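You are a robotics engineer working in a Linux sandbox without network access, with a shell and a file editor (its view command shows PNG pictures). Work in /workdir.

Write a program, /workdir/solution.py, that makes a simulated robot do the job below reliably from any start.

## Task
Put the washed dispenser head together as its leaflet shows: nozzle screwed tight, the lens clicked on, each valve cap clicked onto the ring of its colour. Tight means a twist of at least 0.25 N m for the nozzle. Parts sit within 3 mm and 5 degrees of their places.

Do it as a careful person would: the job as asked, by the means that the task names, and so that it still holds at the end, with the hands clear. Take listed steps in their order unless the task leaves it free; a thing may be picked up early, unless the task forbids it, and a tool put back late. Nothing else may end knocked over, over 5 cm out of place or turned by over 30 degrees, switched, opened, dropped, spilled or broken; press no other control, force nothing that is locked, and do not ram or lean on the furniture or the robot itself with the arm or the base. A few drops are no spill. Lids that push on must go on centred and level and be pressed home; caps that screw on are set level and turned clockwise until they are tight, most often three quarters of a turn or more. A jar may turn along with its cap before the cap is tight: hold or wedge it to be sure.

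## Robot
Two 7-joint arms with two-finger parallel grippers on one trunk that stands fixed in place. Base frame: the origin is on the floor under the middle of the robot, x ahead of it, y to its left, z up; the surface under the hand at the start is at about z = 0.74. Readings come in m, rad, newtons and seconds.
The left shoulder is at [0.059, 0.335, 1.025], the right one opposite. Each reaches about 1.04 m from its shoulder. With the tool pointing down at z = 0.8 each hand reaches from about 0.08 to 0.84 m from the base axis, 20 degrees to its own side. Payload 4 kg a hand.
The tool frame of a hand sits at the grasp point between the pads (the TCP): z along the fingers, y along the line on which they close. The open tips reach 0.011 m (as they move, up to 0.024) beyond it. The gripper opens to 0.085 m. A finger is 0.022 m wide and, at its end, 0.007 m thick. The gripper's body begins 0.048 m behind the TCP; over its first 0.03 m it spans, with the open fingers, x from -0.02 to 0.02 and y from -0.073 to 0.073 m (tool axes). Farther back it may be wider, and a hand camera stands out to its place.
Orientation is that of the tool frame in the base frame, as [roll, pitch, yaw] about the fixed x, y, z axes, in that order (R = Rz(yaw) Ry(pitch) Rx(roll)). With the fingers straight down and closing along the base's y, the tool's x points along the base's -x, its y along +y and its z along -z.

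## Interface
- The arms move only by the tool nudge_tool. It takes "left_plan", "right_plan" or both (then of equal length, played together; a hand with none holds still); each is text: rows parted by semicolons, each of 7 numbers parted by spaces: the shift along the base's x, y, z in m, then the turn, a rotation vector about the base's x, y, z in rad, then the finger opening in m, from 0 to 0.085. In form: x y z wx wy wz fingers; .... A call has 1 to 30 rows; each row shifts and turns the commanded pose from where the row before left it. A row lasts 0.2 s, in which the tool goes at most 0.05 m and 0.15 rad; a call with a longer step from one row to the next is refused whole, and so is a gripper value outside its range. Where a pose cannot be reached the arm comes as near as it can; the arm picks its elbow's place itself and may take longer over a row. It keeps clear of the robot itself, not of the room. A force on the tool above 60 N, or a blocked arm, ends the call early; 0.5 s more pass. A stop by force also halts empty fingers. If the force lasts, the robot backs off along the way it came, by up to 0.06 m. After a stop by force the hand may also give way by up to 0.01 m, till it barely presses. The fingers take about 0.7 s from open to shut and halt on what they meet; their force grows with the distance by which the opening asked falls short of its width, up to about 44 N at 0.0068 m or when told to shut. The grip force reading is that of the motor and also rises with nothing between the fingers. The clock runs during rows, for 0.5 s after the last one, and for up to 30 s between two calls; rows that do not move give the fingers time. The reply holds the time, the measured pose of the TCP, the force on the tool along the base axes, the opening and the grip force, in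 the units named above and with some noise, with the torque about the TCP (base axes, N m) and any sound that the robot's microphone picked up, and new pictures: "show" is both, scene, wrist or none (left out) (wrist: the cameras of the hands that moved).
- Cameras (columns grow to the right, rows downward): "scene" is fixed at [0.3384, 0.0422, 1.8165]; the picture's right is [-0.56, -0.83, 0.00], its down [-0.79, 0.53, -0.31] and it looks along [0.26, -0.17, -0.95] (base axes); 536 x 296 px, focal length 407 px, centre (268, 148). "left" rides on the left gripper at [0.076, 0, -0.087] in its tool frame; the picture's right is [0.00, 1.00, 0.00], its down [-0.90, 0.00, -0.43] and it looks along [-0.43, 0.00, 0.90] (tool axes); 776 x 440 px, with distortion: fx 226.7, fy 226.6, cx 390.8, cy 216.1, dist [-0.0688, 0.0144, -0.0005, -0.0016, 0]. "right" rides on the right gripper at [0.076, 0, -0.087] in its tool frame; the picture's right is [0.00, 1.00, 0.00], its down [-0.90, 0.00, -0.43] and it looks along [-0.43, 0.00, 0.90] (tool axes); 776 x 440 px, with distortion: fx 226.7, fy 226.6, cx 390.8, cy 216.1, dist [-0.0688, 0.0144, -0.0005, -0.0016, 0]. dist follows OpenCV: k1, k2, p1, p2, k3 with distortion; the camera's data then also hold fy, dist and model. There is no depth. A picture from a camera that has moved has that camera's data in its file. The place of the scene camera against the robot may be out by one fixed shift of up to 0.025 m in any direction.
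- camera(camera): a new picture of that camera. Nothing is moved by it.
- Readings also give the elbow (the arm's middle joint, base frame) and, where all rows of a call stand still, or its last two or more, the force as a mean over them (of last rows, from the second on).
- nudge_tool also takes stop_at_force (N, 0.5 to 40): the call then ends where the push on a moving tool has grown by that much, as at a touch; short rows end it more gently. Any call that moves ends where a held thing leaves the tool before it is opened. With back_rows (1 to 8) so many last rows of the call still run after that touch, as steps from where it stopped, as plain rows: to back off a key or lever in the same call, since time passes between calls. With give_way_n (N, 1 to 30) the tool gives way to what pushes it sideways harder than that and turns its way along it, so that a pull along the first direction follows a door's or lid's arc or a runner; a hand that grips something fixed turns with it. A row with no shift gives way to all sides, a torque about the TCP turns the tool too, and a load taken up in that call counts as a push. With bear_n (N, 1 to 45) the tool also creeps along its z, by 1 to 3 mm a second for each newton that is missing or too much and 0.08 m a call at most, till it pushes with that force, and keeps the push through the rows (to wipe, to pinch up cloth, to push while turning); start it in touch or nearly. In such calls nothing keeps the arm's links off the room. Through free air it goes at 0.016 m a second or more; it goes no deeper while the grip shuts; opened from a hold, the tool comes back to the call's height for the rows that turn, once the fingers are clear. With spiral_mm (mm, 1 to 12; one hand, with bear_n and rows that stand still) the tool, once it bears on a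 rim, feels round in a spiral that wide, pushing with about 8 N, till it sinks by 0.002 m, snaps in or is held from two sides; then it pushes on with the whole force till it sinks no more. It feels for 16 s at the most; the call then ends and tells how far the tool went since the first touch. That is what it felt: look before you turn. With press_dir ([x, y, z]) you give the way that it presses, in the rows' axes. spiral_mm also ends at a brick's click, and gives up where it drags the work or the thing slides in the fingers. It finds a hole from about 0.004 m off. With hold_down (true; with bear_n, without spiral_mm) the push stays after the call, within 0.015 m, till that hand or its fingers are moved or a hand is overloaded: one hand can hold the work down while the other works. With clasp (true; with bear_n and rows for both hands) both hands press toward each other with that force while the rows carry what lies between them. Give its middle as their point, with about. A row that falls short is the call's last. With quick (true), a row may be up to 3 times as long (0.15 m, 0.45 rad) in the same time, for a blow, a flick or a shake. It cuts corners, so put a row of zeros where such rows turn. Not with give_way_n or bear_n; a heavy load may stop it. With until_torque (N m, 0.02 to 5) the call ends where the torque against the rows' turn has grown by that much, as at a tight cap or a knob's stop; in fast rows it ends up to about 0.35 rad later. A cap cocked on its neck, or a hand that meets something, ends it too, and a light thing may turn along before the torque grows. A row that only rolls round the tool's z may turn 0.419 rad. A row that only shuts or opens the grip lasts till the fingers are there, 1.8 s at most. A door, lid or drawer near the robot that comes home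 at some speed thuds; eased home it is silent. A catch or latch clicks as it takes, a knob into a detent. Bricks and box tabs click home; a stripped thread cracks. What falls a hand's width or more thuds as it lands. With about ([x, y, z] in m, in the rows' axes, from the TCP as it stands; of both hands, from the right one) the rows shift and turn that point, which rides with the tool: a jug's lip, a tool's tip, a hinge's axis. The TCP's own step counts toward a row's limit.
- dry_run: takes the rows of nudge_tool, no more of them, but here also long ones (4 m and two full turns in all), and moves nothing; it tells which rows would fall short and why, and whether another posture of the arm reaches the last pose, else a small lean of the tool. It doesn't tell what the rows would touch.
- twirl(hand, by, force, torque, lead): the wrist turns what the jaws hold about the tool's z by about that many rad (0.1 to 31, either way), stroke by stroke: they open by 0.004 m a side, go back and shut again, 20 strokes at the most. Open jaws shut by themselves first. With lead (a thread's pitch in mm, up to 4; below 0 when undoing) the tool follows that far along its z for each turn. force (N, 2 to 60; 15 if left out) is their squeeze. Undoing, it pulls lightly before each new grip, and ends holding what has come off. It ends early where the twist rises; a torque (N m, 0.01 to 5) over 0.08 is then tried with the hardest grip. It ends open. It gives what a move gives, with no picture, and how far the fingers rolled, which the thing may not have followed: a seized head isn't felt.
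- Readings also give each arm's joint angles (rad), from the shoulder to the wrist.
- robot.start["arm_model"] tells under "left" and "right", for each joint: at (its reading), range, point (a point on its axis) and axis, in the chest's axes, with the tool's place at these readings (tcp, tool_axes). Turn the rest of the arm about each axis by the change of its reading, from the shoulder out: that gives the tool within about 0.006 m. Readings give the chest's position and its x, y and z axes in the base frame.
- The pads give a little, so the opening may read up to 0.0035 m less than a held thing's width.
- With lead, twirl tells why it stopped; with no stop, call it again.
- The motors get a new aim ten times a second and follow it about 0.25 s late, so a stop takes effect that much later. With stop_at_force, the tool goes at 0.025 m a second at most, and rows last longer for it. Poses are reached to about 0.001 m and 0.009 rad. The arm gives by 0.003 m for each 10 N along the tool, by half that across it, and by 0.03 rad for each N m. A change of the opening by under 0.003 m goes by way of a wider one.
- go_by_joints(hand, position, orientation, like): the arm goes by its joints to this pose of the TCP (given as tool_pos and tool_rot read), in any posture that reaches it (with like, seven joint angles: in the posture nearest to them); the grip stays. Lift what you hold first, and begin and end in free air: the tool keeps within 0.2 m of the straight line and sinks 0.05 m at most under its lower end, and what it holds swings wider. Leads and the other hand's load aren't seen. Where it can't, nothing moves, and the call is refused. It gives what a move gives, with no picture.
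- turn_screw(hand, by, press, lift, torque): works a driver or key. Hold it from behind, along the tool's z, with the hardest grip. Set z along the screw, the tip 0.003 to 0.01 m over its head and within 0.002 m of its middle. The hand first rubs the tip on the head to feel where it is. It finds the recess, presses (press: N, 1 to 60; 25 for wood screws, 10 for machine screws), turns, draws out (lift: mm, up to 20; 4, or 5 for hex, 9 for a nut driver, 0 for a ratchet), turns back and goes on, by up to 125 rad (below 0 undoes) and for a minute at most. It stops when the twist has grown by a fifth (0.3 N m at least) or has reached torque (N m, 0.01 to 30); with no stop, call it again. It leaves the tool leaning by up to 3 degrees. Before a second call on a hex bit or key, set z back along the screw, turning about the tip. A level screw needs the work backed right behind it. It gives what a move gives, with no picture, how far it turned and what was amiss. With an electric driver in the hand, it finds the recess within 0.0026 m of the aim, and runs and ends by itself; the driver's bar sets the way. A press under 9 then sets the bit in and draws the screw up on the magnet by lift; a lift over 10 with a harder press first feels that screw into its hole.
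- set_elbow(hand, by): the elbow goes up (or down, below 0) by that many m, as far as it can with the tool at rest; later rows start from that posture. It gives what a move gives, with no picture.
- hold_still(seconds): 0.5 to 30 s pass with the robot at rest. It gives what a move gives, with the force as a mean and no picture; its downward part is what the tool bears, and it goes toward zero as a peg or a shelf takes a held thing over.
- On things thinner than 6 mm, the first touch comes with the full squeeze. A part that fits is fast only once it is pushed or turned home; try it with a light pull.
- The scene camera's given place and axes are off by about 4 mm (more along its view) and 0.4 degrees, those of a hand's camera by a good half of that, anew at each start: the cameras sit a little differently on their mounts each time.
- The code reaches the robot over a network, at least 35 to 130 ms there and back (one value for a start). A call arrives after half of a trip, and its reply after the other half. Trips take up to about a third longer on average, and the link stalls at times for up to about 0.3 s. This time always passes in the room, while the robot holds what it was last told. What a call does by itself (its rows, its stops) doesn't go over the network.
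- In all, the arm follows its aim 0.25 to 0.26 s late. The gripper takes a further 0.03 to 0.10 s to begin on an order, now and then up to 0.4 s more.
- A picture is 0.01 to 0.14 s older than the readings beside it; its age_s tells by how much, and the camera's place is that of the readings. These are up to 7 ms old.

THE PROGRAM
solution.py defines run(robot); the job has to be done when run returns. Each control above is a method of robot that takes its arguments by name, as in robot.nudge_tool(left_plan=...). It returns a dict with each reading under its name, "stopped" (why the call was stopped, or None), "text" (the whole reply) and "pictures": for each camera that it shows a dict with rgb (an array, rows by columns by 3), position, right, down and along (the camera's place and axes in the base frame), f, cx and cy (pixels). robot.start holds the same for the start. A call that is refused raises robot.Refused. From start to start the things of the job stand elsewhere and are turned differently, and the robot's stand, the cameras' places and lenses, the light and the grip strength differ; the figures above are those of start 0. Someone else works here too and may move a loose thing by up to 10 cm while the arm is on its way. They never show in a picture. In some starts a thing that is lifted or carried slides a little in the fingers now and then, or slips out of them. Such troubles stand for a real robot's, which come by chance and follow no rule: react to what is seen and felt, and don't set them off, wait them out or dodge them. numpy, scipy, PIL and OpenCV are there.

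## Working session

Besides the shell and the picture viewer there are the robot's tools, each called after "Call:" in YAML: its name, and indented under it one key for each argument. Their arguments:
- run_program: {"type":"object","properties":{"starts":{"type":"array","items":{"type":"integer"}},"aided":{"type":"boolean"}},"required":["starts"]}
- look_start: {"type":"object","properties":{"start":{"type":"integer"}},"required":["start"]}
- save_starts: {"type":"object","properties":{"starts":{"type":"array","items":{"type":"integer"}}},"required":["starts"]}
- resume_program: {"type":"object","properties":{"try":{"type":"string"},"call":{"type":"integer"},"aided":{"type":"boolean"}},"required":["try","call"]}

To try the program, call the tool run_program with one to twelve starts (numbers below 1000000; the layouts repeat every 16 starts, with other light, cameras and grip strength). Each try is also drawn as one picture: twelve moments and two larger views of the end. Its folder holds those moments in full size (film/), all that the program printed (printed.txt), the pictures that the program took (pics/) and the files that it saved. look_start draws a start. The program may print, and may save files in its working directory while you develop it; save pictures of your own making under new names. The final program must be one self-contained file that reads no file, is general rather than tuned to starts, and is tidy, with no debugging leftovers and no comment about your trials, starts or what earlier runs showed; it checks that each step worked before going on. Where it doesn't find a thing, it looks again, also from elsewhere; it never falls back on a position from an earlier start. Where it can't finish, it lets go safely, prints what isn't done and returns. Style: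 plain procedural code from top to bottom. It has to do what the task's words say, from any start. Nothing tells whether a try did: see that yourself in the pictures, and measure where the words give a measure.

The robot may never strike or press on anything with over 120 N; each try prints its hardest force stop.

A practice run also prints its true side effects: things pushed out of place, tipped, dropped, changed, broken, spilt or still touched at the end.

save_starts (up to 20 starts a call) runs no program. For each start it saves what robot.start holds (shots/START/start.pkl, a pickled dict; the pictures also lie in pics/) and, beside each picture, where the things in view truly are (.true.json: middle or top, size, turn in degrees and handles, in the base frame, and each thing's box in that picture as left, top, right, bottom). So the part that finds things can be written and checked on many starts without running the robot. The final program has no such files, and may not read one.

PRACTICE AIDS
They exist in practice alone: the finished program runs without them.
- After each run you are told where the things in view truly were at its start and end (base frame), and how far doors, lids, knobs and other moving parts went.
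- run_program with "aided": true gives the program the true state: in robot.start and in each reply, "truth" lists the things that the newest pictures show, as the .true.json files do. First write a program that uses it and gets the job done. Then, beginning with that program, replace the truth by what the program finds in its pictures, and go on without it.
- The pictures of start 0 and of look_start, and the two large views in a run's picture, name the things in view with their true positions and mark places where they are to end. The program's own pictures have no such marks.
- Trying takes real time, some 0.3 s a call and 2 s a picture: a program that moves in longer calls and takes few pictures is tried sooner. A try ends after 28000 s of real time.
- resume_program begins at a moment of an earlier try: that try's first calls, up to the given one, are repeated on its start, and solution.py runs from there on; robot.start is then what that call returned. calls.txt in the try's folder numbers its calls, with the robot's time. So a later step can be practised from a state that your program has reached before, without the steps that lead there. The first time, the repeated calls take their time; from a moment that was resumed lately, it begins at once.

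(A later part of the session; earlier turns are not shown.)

Call:
run_program:
  starts: [1]
  aided: true

```text
start 1: the program ran to its end; ended at 1115 s after 621 calls; force stops 0; side effects: none; picture: runs/010_start1/film.png
truly, at the start (base frame, m): valve sleeve middle [0.404, 0.213, 0.76], turned 88.0 degrees; valve piston middle [0.384, 0.052, 0.764], turned 122.0 degrees; valve sleeve middle [0.662, 0.16, 0.76], turned -49.0 degrees; valve piston middle [0.33, 0.115, 0.764], turned 23.0 degrees; valve sleeve middle [0.715, 0.325, 0.76], turned -149.0 degrees; valve piston middle [0.552, 0.294, 0.764], turned -32.0 degrees; valve sleeve middle [0.714, 0.056, 0.76], turned -90.0 degrees; valve piston middle [0.412, 0.132, 0.764], turned -51.0 degrees; nozzle gasket middle [0.571, -0.166, 0.752], turned 100.0 degrees; diffuser middle [0.425, -0.019, 0.753], turned -131.0 degrees; yellow valve cap middle [0.402, -0.242, 0.756], turned 121.0 degrees; blue valve cap middle [0.435, -0.182, 0.756], turned 146.0 degrees; orange valve cap middle [0.721, -0.07, 0.756], turned 29.0 degrees; red valve cap middle [0.53, -0.394, 0.756], turned 143.0 degrees; nozzle middle [0.705, -0.211, 0.772], turned 100.0 degrees; pilot lens middle [0.649, -0.262, 0.751], turned 100.0 degrees
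truly, at the end (base frame, m): valve sleeve middle [0.62, -0.008, 0.789], turned 85.0 degrees; valve piston middle [0.62, -0.008, 0.797], turned -145.0 degrees; valve sleeve middle [0.543, -0.008, 0.789], turned -46.0 degrees; valve piston middle [0.544, 0.069, 0.797], turned 94.0 degrees; valve sleeve middle [0.544, 0.068, 0.789], turned -81.0 degrees; valve piston middle [0.62, 0.068, 0.797], turned -30.0 degrees; valve sleeve middle [0.62, 0.068, 0.789], turned -174.0 degrees; valve piston middle [0.543, -0.009, 0.797], turned -52.0 degrees; diffuser middle [0.582, 0.031, 0.81], turned -134.0 degrees; yellow valve cap middle [0.402, -0.242, 0.756], turned 121.0 degrees; blue valve cap middle [0.435, -0.182, 0.756], turned 146.0 degrees; orange valve cap middle [0.62, -0.008, 0.811], turned 110.0 degrees; red valve cap middle [0.42, -0.04, 0.756], turned 63.0 degrees; nozzle middle [0.582, 0.03, 0.832], turned 93.0 degrees; carrier sled middle [0.552, -0.59, 0.761], turned -90.0 degrees; yellow syrup line middle [0.553, 0.616, 0.744]
sleeve: it has slid in the fingers
cap: it has slid in the fingers
cap: it has slid in the fingers
cap: it has slid in the fingers
cap: it has slid in the fingers
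cap: it has slid in the fingers
cap: it has slid in the fingers
cap: it has slid in the fingers
cap: it has slid in the fingers
cap: it has slid in the fingers
cap: it has slid in the fingers
cap: it has slid in the fingers
cap: it has slid in the fingers
Not done: cap (red), cap (yellow), cap (blue), lens (post)
```

```bash
cd /workdir; ls runs/010_start1; grep -v "  c[0-9]" runs/010_start1/log.txt | cut -c1-260 | sed -n 1,150p
```

```text
calls.txt
film
film.png
log.txt
pics
pics.rec
printed.txt
solution.py
 102.9 ## head [582.06  30.2  795.08   0.47] 0.73
 102.9 ## found ['nozzle/pla(705.4 -210.8 772 t0 d0 s0.66 T7.0)', 'cap/yel(401.8 -242.3 756 t0 d0 s0.74 T6.6)', 'gasket/gre(571.2 -165.8 753 t0 d0 s0.79 T6.4)', 'cap/red(529.6 -394.6 756 t0 d0 s0.70 T6.1)', 'diffuser/pla(425.3 -18.6 754 t0 d0 s0.70 T6.1)', 'ca
 102.9 ## plan right 2.40 gasket/gre(571.2 -165.8 753 t0 d0 s0.79 T6.4) [ 0.57 -0.17  0.77 -0.35  0.  ] [ 0.58  0.03  0.82 -0.35  0.  ] True
 152.0 ## seen gasket/gre(571.4 -166.0 753 t0 d0 s0.86 T6.4)
 152.0 ## dry every row is in reach
 152.0 ## plan right 1.60 gasket/gre(571.3 -165.9 753 t0 d0 s0.86 T6.4) [ 0.57 -0.17  0.77 -0.14  0.  ] [ 0.58  0.03  0.82 -0.17  0.  ] True
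 155.4 ## seen gasket/gre(571.5 -165.7 753 t0 d0 s0.79 T6.4)
 161.2 ## seen gasket/gre(571.3 -165.6 753 t0 d0 s0.75 T6.4)
 163.8 ## held [-0.05  0.   13.71] [-0.   -0.01 -1.  ] 51.70
 167.1 ## slid? 0.83 0.84 [-0.8 -0.   0.8]
 177.3 ## centred [ 0.36 -0.16 15.6 ]
 178.8 ## down [ 0.39 -0.27  5.1 ] -0.58 [ 0.1 -0.2 -0.3]
 184.8 ## seated gasket 0.07 True
 184.8 ## plan right 0.30 diffuser/pla(425.3 -18.6 754 t0 d0 s0.70 T6.1) [ 0.43 -0.02  0.77 -0.17  0.  ] [ 0.58  0.03  0.83 -0.17  0.  ] True
 187.8 ## seen diffuser/pla(425.3 -18.6 754 t0 d0 s0.84 T6.1)
 187.8 ## dry every row is in reach
 187.8 ## plan right 0.30 diffuser/pla(425.4 -18.7 754 t0 d0 s0.84 T6.1) [ 0.43 -0.02  0.77 -0.17  0.  ] [ 0.58  0.03  0.83 -0.17  0.  ] True
 191.3 ## seen diffuser/pla(425.7 -18.5 754 t0 d0 s0.73 T6.1)
 196.8 ## seen diffuser/pla(426.1 -18.7 754 t0 d0 s0.49 T6.1)
 198.9 ## held [ 1.29  0.   18.62] [ 0. -0. -1.] 29.70
 201.9 ## slid? 0.58 0.58 [ 0.4  0.  -0.4]
 211.4 ## centred [-0.24 -0.4  14.3 ]
 213.0 ## down [-0.03 -0.86  5.5 ] 0.27 [ 1.2 -0.7  0.3]
 218.8 ## seated diffuser -0.20 True
 218.8 ## plan right 0.80 nozzle/pla(705.4 -210.8 772 t0 d0 s0.66 T7.0) [ 0.71 -0.21  0.78 -0.52  0.  ] [ 0.58  0.03  0.84 -0.52  0.  ] True
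 223.2 ## seen nozzle/pla(705.6 -211.0 772 t0 d0 s0.79 T7.0)
 223.2 ## dry every row is in reach
 223.2 ## plan right 0.80 nozzle/pla(705.6 -211.0 772 t0 d0 s0.79 T7.0) [ 0.71 -0.21  0.78 -0.87  0.  ] [ 0.58  0.03  0.84 -0.87  0.  ] True
 226.3 ## seen nozzle/pla(705.6 -210.8 772 t0 d0 s0.67 T7.0)
 231.8 ## seen nozzle/pla(705.6 -211.0 772 t0 d0 s0.54 T7.0)
 234.2 ## held [-0.06  0.    4.22] [-0. -0. -1.] 51.50
 237.9 ## slid? 0.44 0.44 [-0.4 -0.   0.4]
 247.6 ## centred [ 0.24 -0.6   5.7 ]
 248.7 ## down [-0.16  0.2   0.9 ] 0.86 [-0.1 -0.2 -1.4]
 282.5 ## twirl None tact_force: [0.2, -1.5, -0.1]
right_mean force: [0.04, 0.04, 0.02]
right_wrist_torque: [-0.01, 0.01, -0.01]
right_finger_gap: 0.0649
right_grip_force: 0.0
right_joint angles: [0.766, 0.979, 0.396, 1.023, -0.353, 1.201, -2.599]
right_elbow: [0.3171, -0.0894, 1.2577]
chest position: [0.0001, 0.0, 1.0248]
chest axes: [[1.0, 0.0, 0.0], [0.0, 1.0, 0.0], [0.0, 0.0, 1.0]]
fingers rolled: 6.283
strokes: 3
 315.2 ## twirl None tact_force: [0.0, 0.5, -0.1]
right_mean force: [-0.02, -0.16, -0.05]
right_wrist_torque: [0.02, -0.01, -0.04]
right_finger_gap: 0.0649
right_grip_force: 0.1
right_joint angles: [0.782, 0.986, 0.442, 1.026, -0.4, 1.206, -2.573]
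right_elbow: [0.3134, -0.0873, 1.2547]
chest position: [0.0001, 0.0, 1.0248]
chest axes: [[1.0, 0.0, 0.0], [0.0, 1.0, 0.0], [0.0, 0.0, 1.0]]
fingers rolled: 6.283
strokes: 3
 347.6 ## twirl None ntact_force: [0.1, -0.5, -0.7]
right_mean force: [-0.14, 0.05, 0.01]
right_wrist_torque: [-0.01, -0.01, 0.0]
right_finger_gap: 0.0649
right_grip_force: 0.0
right_joint angles: [0.796, 0.988, 0.466, 1.037, -0.419, 1.199, -2.56]
right_elbow: [0.3106, -0.0835, 1.2568]
chest position: [0.0001, 0.0, 1.0248]
chest axes: [[1.0, 0.0, 0.0], [0.0, 1.0, 0.0], [0.0, 0.0, 1.0]]
fingers rolled: 6.283
strokes: 3
 368.9 ## twirl the twist at the wrist rose to the torque asked for  -0.11]
right_wrist_torque: [0.02, 0.01, -0.03]
right_finger_gap: 0.0649
right_grip_force: 0.0
right_joint angles: [0.518, 0.981, -0.197, 1.004, 0.173, 1.175, 0.115]
right_elbow: [0.3655, -0.1619, 1.2622]
chest position: [0.0001, 0.0, 1.0248]
chest axes: [[1.0, 0.0, 0.0], [0.0, 1.0, 0.0], [0.0, 0.0, 1.0]]
fingers rolled: 0.017
strokes: 2
stopped: the twist at the wrist rose to the torque asked for
 373.9 ## seated nozzle 0.06 True
 373.9 ## plan right 2.50 sleeve/pla(403.6 213.5 760 t0 d0 s0.60 T4.6) [ 0.4   0.21  0.78 -0.87  0.  ] [ 0.62 -0.01  0.82 -0.87  0.  ] True
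 378.6 ## seen sleeve/pla(403.8 213.3 760 t0 d0 s0.79 T4.6)
 378.6 ## dry every row is in reach
 378.6 ## plan right 2.10 sleeve/pla(403.6 213.3 760 t0 d0 s0.80 T4.6) [ 0.4   0.21  0.78 -0.87  0.  ] [ 0.62 -0.01  0.82 -0.87  0.  ] True
 382.6 ## seen sleeve/pla(404.0 213.1 760 t0 d0 s0.69 T4.6)
 387.9 ## seen sleeve/pla(403.7 213.4 760 t0 d0 s0.49 T4.6)
 389.8 ## held [-0.05  0.   19.72] [-0.    0.01 -1.  ] 19.50
 393.3 ## slid? 0.58 0.67 [-2.   0.   2.8]
 403.1 ## centred [-0.33 -0.25 27.5 ]
 405.2 ## down [-0.09 -0.5  11.2 ] -0.57 [-0.5  0.5 -0.5]
 411.6 ## seated sleeve -0.04 True
 411.6 ## plan left 3.60 sleeve/pla(661.8 159.5 760 t0 d0 s0.54 T4.1) [0.66 0.16 0.78 0.7  0.  ] [ 0.54 -0.01  0.82  0.7   0.  ] True
 424.6 ## seen sleeve/pla(661.8 159.7 760 t0 d0 s0.83 T4.1)
 424.6 ## dry every row is in reach
 424.6 ## plan left 2.20 sleeve/pla(661.8 159.9 760 t0 d0 s0.85 T4.1) [0.66 0.16 0.78 0.7  0.  ] [ 0.54 -0.01  0.82  0.7   0.  ] True
 428.4 ## seen sleeve/pla(662.0 159.9 760 t0 d0 s0.50 T4.1)
 433.6 ## seen sleeve/pla(662.2 159.6 760 t0 d0 s0.42 T4.1)
 435.7 ## held [ 0.18  0.   20.92] [-0.   -0.01 -1.  ] 20.10
 439.2 ## slid? 0.61 0.64 [-0.4 -0.   1.6]
 448.9 ## centred [-0.6  -0.82 27.6 ]
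 451.3 ## down [-0.6  -0.22 10.2 ] -0.34 [0.9 0.2 0.3]
 457.8 ## seated sleeve -0.22 True
 457.8 ## plan left 2.50 sleeve/pla(714.8 325.5 760 t0 d0 s0.65 T5.4) [0.71 0.33 0.78 0.7  0.  ] [0.54 0.07 0.82 2.27 0.  ] True
 462.9 ## seen sleeve/pla(715.0 325.5 760 t0 d0 s0.84 T5.4)
 462.9 ## dry every row is in reach
 462.9 ## plan left 2.50 sleeve/pla(715.1 325.5 760 t0 d0 s0.84 T5.4) [0.72 0.33 0.78 1.05 0.  ] [0.54 0.07 0.82 2.27 0.  ] True
 466.3 ## seen sleeve/pla(714.9 325.2 760 t0 d0 s0.53 T5.4)
 471.5 ## seen sleeve/pla(715.1 325.4 760 t0 d0 s0.51 T5.4)
 473.6 ## held [-0.41  0.   19.62] [-0. -0. -1.] 20.10
 478.4 ## slid? 0.44 0.57 [-2.  -0.   2.8]
 478.4 !! sleeve: it has slid in the fingers
 488.7 ## plan left 2.20 sleeve/pla(461.2 199.9 760 t0 d0 s0.00 T5.0) [0.46 0.2  0.78 2.27 0.  ] [0.54 0.07 0.82 2.27 0.  ] True
 491.1 ## seen sleeve/pla(461.2 200.1 760 t0 d0 s0.82 T5.0)
 491.1 ## dry every row is in reach
 491.1 ## plan left 2.20 sleeve/pla(461.1 200.1 760 t0 d0 s0.81 T5.0) [0.46 0.2  0.78 2.27 0.  ] [0.54 0.07 0.82 2.27 0.  ] True
 495.9 ## seen sleeve/pla(461.3 200.4 760 t0 d0 s0.48 T5.0)
 501.1 ## seen sleeve/pla(461.7 200.4 760 t0 d0 s0.53 T5.0)
 503.0 ## held [ 0.33  0.   21.82] [-0.  0. -1.] 20.00
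 505.7 ## slid? 0.48 0.57 [-1.6 -0.   2.4]
 515.5 ## centred [-0.1 -0.1 28.7]
 518.0 ## down [ 0.4 -0.3  8.8] -0.84 [-0.2  0.  -0.2]
 524.4 ## seated sleeve 0.10 True
 524.4 ## plan left 4.80 sleeve/pla(714.4 55.7 760 t0 d0 s0.67 T5.4) [ 0.71  0.06  0.78  2.44 -0.15] [ 0.62  0.07  0.82  0.87 -0.15] True
 527.4 ## seen sleeve/pla(714.8 55.9 760 t0 d0 s0.83 T5.4)
 527.4 ## dry every row is in reach
 527.4 ## plan left 4.70 sleeve/pla(714.7 55.8 760 t0 d0 s0.83 T5.4) [ 0.71  0.06  0.78  2.44 -0.15] [ 0.62  0.07  0.82  0.87 -0.15] True
 531.1 ## seen sleeve/pla(714.5 56.0 760 t0 d0 s0.45 T5.4)
 536.2 ## seen sleeve/pla(714.6 55.9 760 t0 d0 s0.55 T5.4)
 538.3 ## held [-1.58  0.   19.71] [ 0.15  0.   -0.99] 19.60
 543.6 ## slid? 0.50 0.60 [-2.  -0.   3.2]
 552.6 ## centred [ 0.05  0.1  28.1 ]
 554.8 ## down [-0.65 -0.4  13.5 ] 0.37 [ 0.8 -0.5 -0.1]
 561.1 ## seated sleeve -0.01 True
 561.1 ## plan left 2.10 piston/pla(383.7 52.9 764 t0 d0 s0.55 T3.7) [0.38 0.05 0.79 0.87 0.  ] [ 0.62 -0.01  0.83  2.27  0.  ] True
 565.2 ## seen piston/pla(384.4 52.6 764 t0 d0 s0.68 T3.7)
 565.2 ## dry every row is in reach
 565.2 ## plan left 2.10 piston/pla(384.4 52.5 764 t0 d0 s0.69 T3.7) [0.38 0.05 0.79 0.87 0.  ] [ 0.62 -0.01  0.83  2.27  0.  ] True
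 569.1 ## seen piston/pla(383.7 53.0 764 t0 d0 s0.51 T3.7)
 573.9 ## seen piston/pla(384.1 52.0 764 t0 d0 s0.47 T3.7)
 576.0 ## held [ 0.37  0.   24.72] [-0.   -0.01 -1.  ] 16.70
 580.3 ## slid? 0.58 0.59 [ 1.2  0.  -1.6]
 589.2 ## centred [-0.18  0.21 37.1 ]
 592.3 ## down [-0.38 -0.29 13.  ] 0.14 [ 0.2 -0.1 -0.1]
 599.4 ## seated piston 0.09 True
 599.4 ## plan left 2.00 piston/pla(412.2 131.6 764 t0 d0 s0.60 T4.7) [0.41 0.13 0.79 0.87 0.  ] [ 0.54 -0.01  0.83  0.87  0.  ] True
 604.2 ## seen piston/pla(412.2 131.6 764 t0 d0 s0.69 T4.7)
 604.2 ## dry every row is in reach
 604.2 ## plan left 1.50 piston/pla(412.3 131.7 764 t0 d0 s0.69 T4.7) [0.41 0.13 0.79 0.87 0.  ] [ 0.54 -0.01  0.83  0.87  0.  ] True
 608.0 ## seen piston/pla(412.3 132.2 764 t0 d0 s0.51 T4.7)
 612.9 ## seen piston/pla(412.3 131.5 764 t0 d0 s0.49 T4.7)
 615.0 ## held [-0.35  0.   25.81] [ 0.01  0.01 -1.  ] 16.30
```

```bash
cd /workdir; ls; ls dev; wc -l dev/*.py
```

```text
dev
pics
runs
shots
solution.py
start0
v
base.py
build.py
data.py
geo.py
lib.py
main.py
motion.py
old
parts.py
plan.py
rec.py
show.py
t1.py
t10.py
t11.py
t12.py
t13.py
t14.py
t15.py
t16.py
t17.py
t18.py
t19.py
t2.py
t20.py
t21.py
t22.py
t23.py
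t24.py
t25.py
t3.py
t4.py
t5.py
t6.py
t7.py
t8.py
t9.py
vision.py
x0.pkl
   67 dev/base.py
    9 dev/build.py
   23 dev/data.py
   43 dev/geo.py
   25 dev/lib.py
  367 dev/main.py
  173 dev/motion.py
  266 dev/parts.py
  189 dev/plan.py
   38 dev/rec.py
   17 dev/show.py
    7 dev/t1.py
   15 dev/t10.py
   18 dev/t11.py
   16 dev/t12.py
   13 dev/t13.py
   19 dev/t14.py
   14 dev/t15.py
   16 dev/t16.py
   20 dev/t17.py
   16 dev/t18.py
    6 dev/t19.py
   28 dev/t2.py
   15 dev/t20.py
   20 dev/t21.py
    8 dev/t22.py
   12 dev/t23.py
   11 dev/t24.py
   14 dev/t25.py
   13 dev/t3.py
   18 dev/t4.py
   13 dev/t5.py
   17 dev/t6.py
   40 dev/t7.py
   19 dev/t8.py
   21 dev/t9.py
  191 dev/vision.py
 1817 total
```

```bash
cd /workdir/dev; cat motion.py; cat main.py
```

```text
"""Puts the washed dispenser head together in the order of its leaflet.

A hand's pose is an array (x, y, z, yaw, lean): the fingers close across the heading yaw and lean forward along it.
A part is a dict with its kind, its colour, its middle and its axis, which points from its foot to its top.
A step that goes wrong raises RuntimeError; the part is then put down or looked for, and tried again.
"""
import cv2
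import numpy as np
from scipy import ndimage
from scipy.optimize import least_squares
from scipy.spatial.transform import Rotation

HANDS = ("left", "right")
SIDE = {"left": 1.0, "right": -1.0}
UP = np.array([0.0, 0.0, 1.0])
STILL = np.zeros(6)
WIDE_OPEN = 0.085
CAMERA_OFFSET = 0.076
WRIST_TO_TCP = 0.3095
PAD_HALF_WIDTH = 0.011
PARKED_JOINTS = [-1.3, 0.4, -0.9, 2.1, 0.4, 0.9, 1.8]
state = {}


# ---------------------------------------------------------------- moving the hands

def heading(angle):
    return np.stack([np.cos(angle), np.sin(angle), np.zeros_like(angle)], -1)


def unwind(angle, near):
    return near + (angle - near + np.pi) % (2 * np.pi) - np.pi


def attitude(yaw, lean):
    """The tool's axes as the columns of a matrix."""
    ahead, cosine, sine = heading(yaw), np.cos(lean)[..., None], np.sin(lean)[..., None]
    return np.stack([-cosine * ahead - sine * UP, np.cross(UP, ahead), sine * ahead - cosine * UP], -1)


def poses_from(positions, yaws, lean):
    return np.stack(np.broadcast_arrays(*np.moveaxis(positions, -1, 0), yaws, lean), -1)


def at_height(pose, z):
    return np.r_[pose[:2], z, pose[3:]]


def tip_reach(opening):
    """How far the finger tips reach beyond the TCP."""
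    return np.sqrt(0.0575 ** 2 - (0.037 - (0.0854 - opening) / 2) ** 2) - 0.0334


def tip_drop(opening, lean):
    """How far the lowest corner of the finger tips lies below the TCP."""
    return tip_reach(opening) * np.cos(lean) + PAD_HALF_WIDTH * np.abs(np.sin(lean))


def reading(hand, name):
    return np.array(state["reply"][f"{hand}_{name}"], float)


def tool_frame(hand):
    return reading(hand, "tool_pos"), Rotation.from_euler("xyz", reading(hand, "tool_rot")).as_matrix()


def middle_yaw(hand, positions):
    """The yaw at which the wrist is in the middle of its range."""
    offset = positions - state["shoulder"][hand]
    return np.arctan2(offset[..., 1], offset[..., 0]) + SIDE[hand] * 2.8


def pose_of(hand):
    position, axes = tool_frame(hand)
    rough = middle_yaw(hand, position - WRIST_TO_TCP * axes[:, 2]) - SIDE[hand] * reading(hand, "joint angles")[6]
    yaw = unwind(np.arctan2(-axes[0, 1], axes[1, 1]), rough)
    return np.r_[position, yaw, np.arctan2(axes[:, 2] @ heading(yaw), -axes[2, 2])]


def rows_text(hand, steps):
    return "; ".join(" ".join(f"{value:.5f}" for value in (*step, state["opening"][hand])) for step in steps)


def play(hand, steps, **options):
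    """Runs the steps, and tells whether a touch that was asked for ended them."""
    for first in range(0, len(steps), 30):
        plan = {f"{hand}_plan": rows_text(hand, steps[first:first + 30])}
        reply = state["reply"] = state["robot"].nudge_tool(**plan, **options)
        if reply["stopped"] and "as was asked" in reply["stopped"]:
            return True
        if reply["stopped"] or "out of reach" in reply["text"]:
            raise RuntimeError(reply["stopped"] or "the hand could not reach its aim")
    return False


def steps_through(hand, poses, stride=0.045, twist=0.14):
    """Steps that lead from where the hand is through the poses."""
    here, axes, steps = pose_of(hand), tool_frame(hand)[1], []
    for goal in poses:
        change = goal - here
        count = max(1, np.ceil(np.linalg.norm(change[:3]) / stride), np.ceil(np.linalg.norm(change[3:]) / twist))
        for share in np.arange(1, count + 1) / count:
            following = attitude(*(here + share * change)[3:])
            steps.append(np.r_[change[:3] / count, Rotation.from_matrix(following @ axes.T).as_rotvec()])
            axes = following
        here = goal
    return steps


def move(hand, *poses):
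    play(hand, steps_through(hand, poses, twist=0.13))


def set_fingers(hand, opening):
    state["opening"][hand] = opening
    play(hand, [STILL])


def lower(hand, z, force=4.0, gently=0.0):
    """Lowers the TCP to the height z, slowly over the last stretch, and tells whether a touch stopped it."""
    way = reading(hand, "tool_pos")[2] - z
    steps = []
    for length, stride in ((way - gently, 0.04), (min(gently, way), 0.002)):
        count = int(np.ceil(length / stride))
        steps += [np.r_[-UP * length / count, 0, 0, 0] for _ in range(count)]
    return play(hand, steps, stop_at_force=force)


def centre_over(hand, held_point, target, sink=0.0):
    """Brings a point that rides with the tool exactly above a target, in small steps that may each sink a little."""
    for _ in range(6):
        position, axes = tool_frame(hand)
        miss = (target - position - axes @ held_point)[:2]
        if np.linalg.norm(miss) < 0.0002:
            return
        play(hand, [np.r_[miss, -sink, 0, 0, 0]])


def cruise_height(position):
    """The height of the TCP at which the hand and its load pass over everything."""
    distance = 0.0 if state["head"] is None else np.linalg.norm(position[..., :2] - state["head"][:2], axis=-1)
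    return state["table"] + np.interp(distance, (0.16, 0.26), (0.185, 0.135))


def route(start, goal):
    """Poses that lead up, across and down to the goal; long ways and turns keep back from what stands behind the head."""
    corners = [start, goal]
    if state["head"] is not None and abs(goal[1] - start[1]) + 0.1 * np.abs(goal[3:] - start[3:]).sum() > 0.1:
        corners[1:1] = [np.r_[min(pose[0], state["head"][0] + 0.07), pose[1:]] for pose in corners]
    poses = [start]
    for first, second in zip(corners, corners[1:]):
        if np.abs(second - first).max() > 1e-6:
            poses += list(np.linspace(first, second, 2 + int(np.linalg.norm((second - first)[:2]) / 0.09))[1:])
    return [at_height(pose, max(pose[2], cruise_height(pose))) for pose in poses]


def park(hand):
    """Takes a hand out of the way, and its arm back into an easy posture."""
    here = pose_of(hand)
    if here[2] < state["table"] + 0.24:
        move(hand, *route(here, np.r_[min(here[0], 0.45), here[1], state["table"] + 0.26, here[3], 0.0]))
    yaw = SIDE[hand] * 1.6
    state["reply"] = state["robot"].go_by_joints(
        hand=hand, position=[0.32, SIDE[hand] * 0.52, state["table"] + 0.28],
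        orientation=list(Rotation.from_matrix(attitude(yaw, 0.0)).as_euler("xyz")), like=PARKED_JOINTS)


def travel(hand, goal):
    """Takes a hand to cruise height above a pose, after parking the other one."""
    if state["hand"] not in (None, hand):
        park(state["hand"])
    state["hand"] = hand
    move(hand, *route(pose_of(hand), goal))


# ---------------------------------------------------------------- looking around

def look_down(hand, point, yaw, height=0.0):
    """A picture from as nearly above a point, and as near to the yaw, as the hand safely gets."""
    yaws, short = yaw + YAWS, np.array([0.0, 0.04, 0.08, 0.12])[:, None]
    poses = poses_from(point + (CAMERA_OFFSET - short)[..., None] * heading(yaws), yaws, 0.0)
    poses[..., 2] = np.maximum(cruise_height(poses), state["table"] + height)
    costs = strain(hand, poses) / 3 + 5 * crowding(poses, WIDE_OPEN) + 2 * np.abs(unwind(YAWS, 0)) + 40 * short
    travel(hand, wound(hand, poses.reshape(-1, 5)[costs.argmin()]))
    return take_picture(hand)


def look_from(hand, stations):
    """Pictures from above each of the stations, looking away from the robot."""
    state["opening"][hand] = WIDE_OPEN
    return [look_down(hand, np.r_[x, y, 0], middle_yaw(hand, np.r_[x, y, 0]) - 2.3 * SIDE[hand], 0.19) for x, y in stations]


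def survey():
    """Pictures of the whole table by both hands, each time from somewhat other places."""
    state["tag"] = "survey"  #D
    shift = 0.03 * np.sin(2.0 * state["surveys"])
    state["surveys"] += 1
    stations = np.array([(0.33, 0.38), (0.47, 0.38), (0.61, 0.38), (0.61, 0.12), (0.47, 0.12), (0.33, 0.12)]) - (abs(shift), shift)
    hands = sorted(HANDS, key=lambda hand: hand != state["hand"])
    return [view for hand in hands for view in look_from(hand, stations * (1, SIDE[hand]))]


def note_parts(views, low, high, support):
    """Replaces what is known of the loose parts between two corners by what the pictures show."""
    kinds = list(dict.fromkeys(kind for kind, _ in state["to do"]))
    found = find_parts(views, kinds, np.array(low), np.array(high), support)
    for part in found:
        part["trust"] -= sum(np.linalg.norm((part["middle"] - place)[:2]) < 0.015 for place in state["doubted"])
    found = [part for part in found if all(gap_between(part, other) > -0.004 for other in state["fitted"] if support > state["table"])]
    kept = [part for part in state["loose"] if support > state["table"] or np.any(part["middle"][:2] < low) or np.any(part["middle"][:2] > high)]
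    state["loose"] = found + [part for part in kept if all(gap_between(part, other) > -0.004 for other in found if other["trust"] > part["trust"] - 1)]
    note("found", [brief(part) for part in found])  #D


def take_stock(views):
    note_parts(views, (0.24, -0.64), (0.9, 0.64), state["table"])
    map_obstacles(views, believed())


def look_around(point):
    """Looks anew at the parts near a point."""
    state["tag"] = "around"  #D
    hand = state["hand"] if SIDE[state["hand"]] * point[1] > -0.08 else HANDS[int(point[1] < 0)]
    stations = np.clip(point[:2] + np.array([(-0.12, 0.0), (-0.02, 0.08), (-0.02, -0.08), (0.05, 0.0)]), (0.31, -0.45), (0.62, 0.45))
    views = look_from(hand, stations)
    note_parts(views, point[:2] - 0.14, point[:2] + 0.14, state["table"])
    return views


def search_everywhere():
    """Looks for missing parts on the whole table, and then on the head and its plate."""
    take_stock(survey())
    if len([part for part in believed() if part["trust"] > 2.5]) < len(state["to do"]):
        views = look_around(state["head"])
        for support in (state["head"][2], state["table"] + PLATE_HEIGHT):
            note_parts(views, state["head"][:2] - 0.1, state["head"][:2] + 0.1, support)


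def feel_top(hand, pose, opening, lowest, force=3.0):
    """Lowers the finger tips from a pose until they touch; gives the height of their middle, or None if they met nothing."""
    move(hand, pose)
    set_fingers(hand, opening)
    drop = tip_reach(opening) * np.cos(pose[4])
    return reading(hand, "tool_pos")[2] - drop if lower(hand, lowest + drop, force, gently=0.012) else None


def locate_head():
    """Finds the head, feels for its height, and fits its pose and the cameras' mountings to close pictures. Gives the survey."""
    for _ in range(3):
        views = survey()
        head = find_head(views)
        if head is not None:
            break
    else:
        raise RuntimeError("the dispenser head was not found")
    state["head"] = head
    state["tag"] = "head"  #D
    close = [view for view in views if np.linalg.norm((eye(view) - head[:3])[:2] + (0.1, 0)) < 0.22]
    for hand in sorted(HANDS, key=lambda hand: hand != state["hand"]):
        state["opening"][hand] = WIDE_OPEN
        poses = poses_from(head[:3] + 0.06 * UP, middle_yaw(hand, head[:3]) + SIDE[hand] * np.array([-2.2, -0.8, 0.6, 2.0]), 0.0)
        poses[:, :3] += 0.02 * heading(middle_yaw(hand, head[:3]) - SIDE[hand] * 2.8 + np.pi)
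        travel(hand, poses[0])
        for pose in poses:
            move(hand, pose)
            close.append(take_picture(hand))
    bare = head[:3] + RING_CIRCLE * heading(head[3] + SIDE[hand] * np.pi / 2)
    top = feel_top(hand, np.r_[bare[:2], poses[-1, 2:]], 0.0, head[2] - 0.012)
    if top is None:
        raise RuntimeError("the top of the dispenser head could not be felt")
    state["table"] = top - HEAD_HEIGHT
    state["head"], agreement = calibrate(close, np.r_[head[:2], top, head[3]])
    note("head", state["head"] * 1000, agreement)  #D
    if agreement < 0.4:
        raise RuntimeError("the rings of the dispenser head could not be made out")
    return views


# ---------------------------------------------------------------- handling a part

def forget(part):
    state["loose"] = [other for other in state["loose"] if other is not part]


def look_again(part, view):
    """Sharpens the pose of a part by one more close picture; if that does not show it, the part counts as gone."""
    seen = match([view], match([view], part, 0.0042, 0.0007), 0.0006, 0.0002)
    note("seen", brief(seen))  #D
    if seen["score"] < 0.22:
        forget(part)
        state["doubted"].append(part["middle"])
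        state["missing at"] = part["middle"]
        raise RuntimeError("it is not where it was seen")
    part["views"] = part.get("views", []) + [view]
    part.update(refine(part["views"], dict(part, middle=seen["middle"])))


def inspect(plan):
    """Looks at a part from above, to learn exactly where and how it rests."""
    state["tag"] = "A"  #D
    part = plan["part"]
    look_again(part, look_down(plan["hand"], part["middle"], plan["pick"][3]))
    part.update(right_way_round(part["views"], part))
    if part["kind"] == "gasket" and abs(part["support"] - state["table"] - GASKET_REST) < 0.001:
        part["rails"] = rail_direction(part["views"], part)


def pick_up(plan):
    """Takes a part, looking once more on the way down and before the fingers close."""
    hand, part, way = plan["hand"], plan["part"], plan["way"]
    first_direction = tilt_and_direction(part)[1]

    def aim():
        turned = unwind(tilt_and_direction(part)[1] - first_direction, 0) if abs(part["axis"][2]) < 0.9 else 0.0
        return grip_poses(part, way, plan["pick"][3] + turned)[0]

    state["tag"] = "B"  #D
    state["opening"][hand] = plan["width"] + FINGER_PLAY
    travel(hand, aim())
    move(hand, at_height(aim(), max(state["table"] + 0.115, aim()[2] + 0.05)))
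    look_again(part, take_picture(hand))
    move(hand, at_height(aim(), pose_of(hand)[2]))
    if lower(hand, aim()[2], force=5.0):
        forget(part)
        state["missing at"] = part["middle"]
        raise RuntimeError("the fingers met something on the way down")
    state["tag"] = "C"  #D
    look_again(part, take_picture(hand))
    move(hand, aim())
    set_fingers(hand, 0.0)
    forget(part)
    gap = reading(hand, "finger_gap")
    if abs(gap - plan["width"]) > 0.004:
        set_fingers(hand, min(max(gap, plan["width"]) + FINGER_PLAY, WIDE_OPEN))
        state["missing at"] = part["middle"]
        raise RuntimeError("the fingers did not close on it")
    held = state["held"] = in_hand(part, *tool_frame(hand), plan["width"])
    held["middle"][1] = 0.0
    note("held", held["middle"] * 1000, held["axis"], gap * 1000)  #D


def let_go(hand):
    set_fingers(hand, min(state["held"]["width"] + FINGER_PLAY, WIDE_OPEN))
    state["held"] = None


def put_down(hand, spot, yaw, lean):
    """Sets the held part down on the table, by feel."""
    held = state["held"]
    pose = release_poses(held, spot, state["table"], yaw, lean)
    travel(hand, pose)
    lower(hand, pose[2] - 0.015, force=3.0, gently=0.025)
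    position, axes = tool_frame(hand)
    part = dict(held, middle=position + axes @ held["middle"], axis=axes @ held["axis"])
    tilt, direction = tilt_and_direction(part)
    tilt = min(np.radians(KINDS[held["kind"]]["rests"]), key=lambda rest: abs(rest - tilt))
    let_go(hand)
    state["loose"].append(dict(resting(held["kind"], np.r_[part["middle"][:2], state["table"]], tilt, direction), colour=held["colour"], trust=5.0))
    move(hand, at_height(pose_of(hand), cruise_height(pose)))


def put_aside(hand):
    """Sets the held part down in a free spot, the way it hangs."""
    here, spots = pose_of(hand), free_spots()
    poses = wound(hand, release_poses(state["held"], spots[:, None], state["table"], YAWS, here[4]))
    costs = crowding(poses, state["held"]["width"] + FINGER_PLAY) + strain(hand, poses) + np.linalg.norm(poses - here, axis=-1)
    spot, yaw = np.unravel_index(costs.argmin(), costs.shape)
    put_down(hand, spots[spot], *poses[spot, yaw, 3:])


def has_slid(hand):
    """Whether a picture shows the held part elsewhere in the fingers than it was taken."""
    state["tag"] = "H"  #D
    view, held = take_picture(hand), state["held"]
    position, axes = tool_frame(hand)
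    part = dict(held, middle=position + axes @ held["middle"], axis=axes @ held["axis"])
    ways = axes.T[[0, 2, 1]]
    stayed, moved = match([view], part, 0.0006, 0.0002, ways), match([view], part, 0.012, 0.0004, ways)
    note("slid?", stayed["score"], moved["score"], (moved["middle"] - part["middle"]) @ axes * 1000)  #D
    return moved["score"] > stayed["score"] + 0.12


def insert(plan):
    """Brings the held part to its seat and lets it go there."""
    hand, held, seat = plan["hand"], state["held"], plan["spot"]
    fit = FITS[held["kind"]]
    foot = held["middle"] - held["axis"] * HEIGHT[held["kind"]] / 2
    pose = release_poses(held, seat, plan["floor"], plan["release"][3], np.arctan2(-held["axis"][0], -held["axis"][2]))
    at_mouth = state["head"][2] + fit["mouth"] - attitude(*pose[3:])[2] @ foot
    travel(hand, pose)
    if has_slid(hand):
        raise RuntimeError("it has slid in the fingers")
    if lower(hand, at_mouth + 0.022):
        raise RuntimeError("something is in the way of its seat")
    move(hand, at_height(pose, at_mouth + 0.02))
    if lower(hand, at_mouth + 0.008):
        raise RuntimeError("something is in the way of its seat")
    centre_over(hand, foot, seat, sink=0.001)
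    note("centred", (tool_frame(hand)[0] + tool_frame(hand)[1] @ foot - seat) * 1000)  #D
    lower(hand, pose[2], force=3.0, gently=0.05)
    note("down", (tool_frame(hand)[0] + tool_frame(hand)[1] @ foot - seat) * 1000, (pose_of(hand)[2] - pose[2]) * 1000, reading(hand, "contact_force"))  #D
    if pose_of(hand)[2] > max(at_mouth - 0.005, pose[2] + 0.0015) or pose_of(hand)[2] > at_mouth - 0.001:
        feel_way_in(hand)
        note("spiral", (tool_frame(hand)[0] + tool_frame(hand)[1] @ foot - seat) * 1000, state["reply"]["text"][-500:])  #D
        if pose_of(hand)[2] > at_mouth - 0.002:
            raise RuntimeError("it does not go into its seat")
    if held["kind"] in ("cap", "lens"):
        lower(hand, pose[2] - 0.008, force=20.0 if held["kind"] == "cap" else 8.0, gently=0.05)
        note("pressed", (pose_of(hand)[2] - pose[2]) * 1000, "snap" in state["reply"]["text"])  #D
    let_go(hand)


def feel_way_in(hand):
    """Lets the held part feel round for its hole, then eases off any sideways push."""
    plan = {f"{hand}_plan": rows_text(hand, [STILL] * 3)}
    state["reply"] = state["robot"].nudge_tool(**plan, bear_n=8, spiral_mm=4, press_dir=[0, 0, -1])
    note("spiral raw", state["reply"]["stopped"], state["reply"]["text"][-500:])  #D
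    state["reply"] = state["robot"].nudge_tool(**plan, give_way_n=2)


def screw_nozzle(turns):
    """Turns the nozzle by so many turns, or until it is tight; tells whether it got tight."""
    head = state["head"]
    poses = {hand: np.r_[head[:2], head[2] + 0.038, middle_yaw(hand, head[:3]), 0.0] for hand in HANDS}
    hand = min(HANDS, key=lambda hand: strain(hand, poses[hand]) + 3 * (hand != state["hand"]))
    state["opening"][hand] = 2 * RADIUS["nozzle"] + FINGER_PLAY
    travel(hand, poses[hand])
    if lower(hand, poses[hand][2] + 0.001):
        return False
    centre_over(hand, np.zeros(3), head[:3])
    for _ in range(turns):
        reply = state["reply"] = state["robot"].twirl(hand=hand, by=2 * np.pi, force=30, torque=0.45, lead=2)
        note("twirl", reply["stopped"], reply["text"][-400:])  #D
        if "rose to the torque asked for" in reply["text"]:
            return True
    return False


def seating_error(hand, kind, seat):
    """How far a part stands proud of its seat, by touch; None if there is none."""
    here = pose_of(hand)
    tips = np.r_[seat[:2], state["head"][2] + FITS[kind]["mouth"] + HEIGHT[kind] + 0.006]
    above = np.r_[tips - tip_reach(FITS[kind]["probe"]) * attitude(*here[3:])[:, 2], here[3:]]
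    expected = state["head"][2] + FITS[kind]["seat"] + HEIGHT[kind] + min(PAD_HALF_WIDTH, PROFILE[kind][-1, 0]) * abs(np.sin(here[4]))
    move(hand, at_height(here, above[2]))
    top = feel_top(hand, above, FITS[kind]["probe"], expected - 0.004)
    return None if top is None else top - expected


def choose_plan(sort, seat):
    """The best plan for one of the loose parts of a sort that the arms can follow."""
    parts = [part for part in believed() if (part["kind"], part["colour"]) == sort]
    if not parts:
        state["missing at"] = "anywhere"
        raise RuntimeError("none is in sight")
    plans = [plan for part in parts for plan in plans_for(part, seat)]
    plans.sort(key=lambda plan: plan["cost"] + 5 * max(3 - plan["part"]["trust"], 0) - ("views" in plan["part"]))
    for plan in plans[:12]:
        if plan["cost"] < 300 and ("views" not in plan["part"] or within_reach(plan)):
            note("plan", plan["hand"], round(plan["cost"], 1), brief(plan["part"]), plan["pick"], plan["release"], plan["to_seat"])  #D
            return plan
    raise RuntimeError("neither hand can take it")


def recover():
    """Puts down what is still held after a mishap, and looks for what went missing."""
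    hand = state["hand"]
    if state["held"] and reading(hand, "finger_gap") < state["held"]["width"] - 0.008:
        state["held"], state["missing at"] = None, reading(hand, "tool_pos")
    if state["held"]:
        put_aside(hand)
    place, state["missing at"] = state["missing at"], None
    if isinstance(place, str):
        search_everywhere()
    elif place is not None:
        look_around(place)


def install(sort, place):
    """Fits one part of a sort at a place of the head, and tells whether it sits there in the end."""
    kind = sort[0]
    seat = place + (FITS[kind]["seat"] + (0.006 if kind == "nozzle" else 0.0)) * UP
    for _ in range(24):
        try:
            recover()
            plan = choose_plan(sort, seat)
            if "views" not in plan["part"]:
                inspect(plan)
                continue
            pick_up(plan)
            if not plan["to_seat"]:
                put_down(plan["hand"], plan["spot"], *plan["release"][3:])
                continue
            insert(plan)
            tight = kind != "nozzle" or screw_nozzle(6)
            error = seating_error(state["hand"], kind, seat)
            note("seated", kind, error and error * 1000, tight)  #D
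            if error is not None and abs(error) < 0.0018 and tight:
                state["fitted"].append(dict(resting(kind, place + FITS[kind]["seat"] * UP), colour=sort[1]))
                return True
            state["missing at"] = seat
            raise RuntimeError("it does not sit in its place")
        except (RuntimeError, state["robot"].Refused) as mishap:
            print(f"{kind}: {mishap}")
    return False


# ---------------------------------------------------------------- the job

def run(robot):
    robot = _Recorder(robot)  #D
    start = robot.start
    state.update(robot=robot, reply=start, hand=None, held=None, head=None, map=None, table=0.74, surveys=0, loose=[], fitted=[], doubted=[])
    state.update({"missing at": None, "opening": dict.fromkeys(HANDS, WIDE_OPEN),
                  "shoulder": {hand: np.array(start["chest position"]) + start["arm_model"][hand]["point"][1] for hand in HANDS},
                  "mount": {hand: mounting(start["pictures"][hand], *tool_frame(hand)) for hand in HANDS}})
    rings = ("orange", "red", "yellow", "blue")
    steps = [("gasket", "green", "boss"), ("diffuser", "plain", "boss"), ("nozzle", "plain", "boss")]
    steps += [(kind, "plain", ring) for kind in ("sleeve", "piston") for ring in rings]
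    steps += [("cap", ring, ring) for ring in rings] + [("lens", "red", "post")]
    state["to do"] = [step[:2] for step in steps]
    try:
        for hand in HANDS:
            park(hand)
        take_stock(locate_head())
        head = state["head"]
        places = {"boss": head[:3], "post": head[:3] - POST_CIRCLE * heading(head[3]), **{ring: ring_place(head, ring) for ring in rings}}
        for kind, colour, place in steps:
            if not install((kind, colour), places[place]):
                break
            state["to do"].pop(0)
        if state["held"]:
            put_aside(state["hand"])
    except (RuntimeError, robot.Refused) as mishap:
        print(mishap)
    if state["hand"]:
        park(state["hand"])
    left = [f"{kind} ({place})" for kind, _, place in steps[len(steps) - len(state["to do"]):]]
    print("Not done: " + ", ".join(left) if left else "The dispenser head is together.")
```

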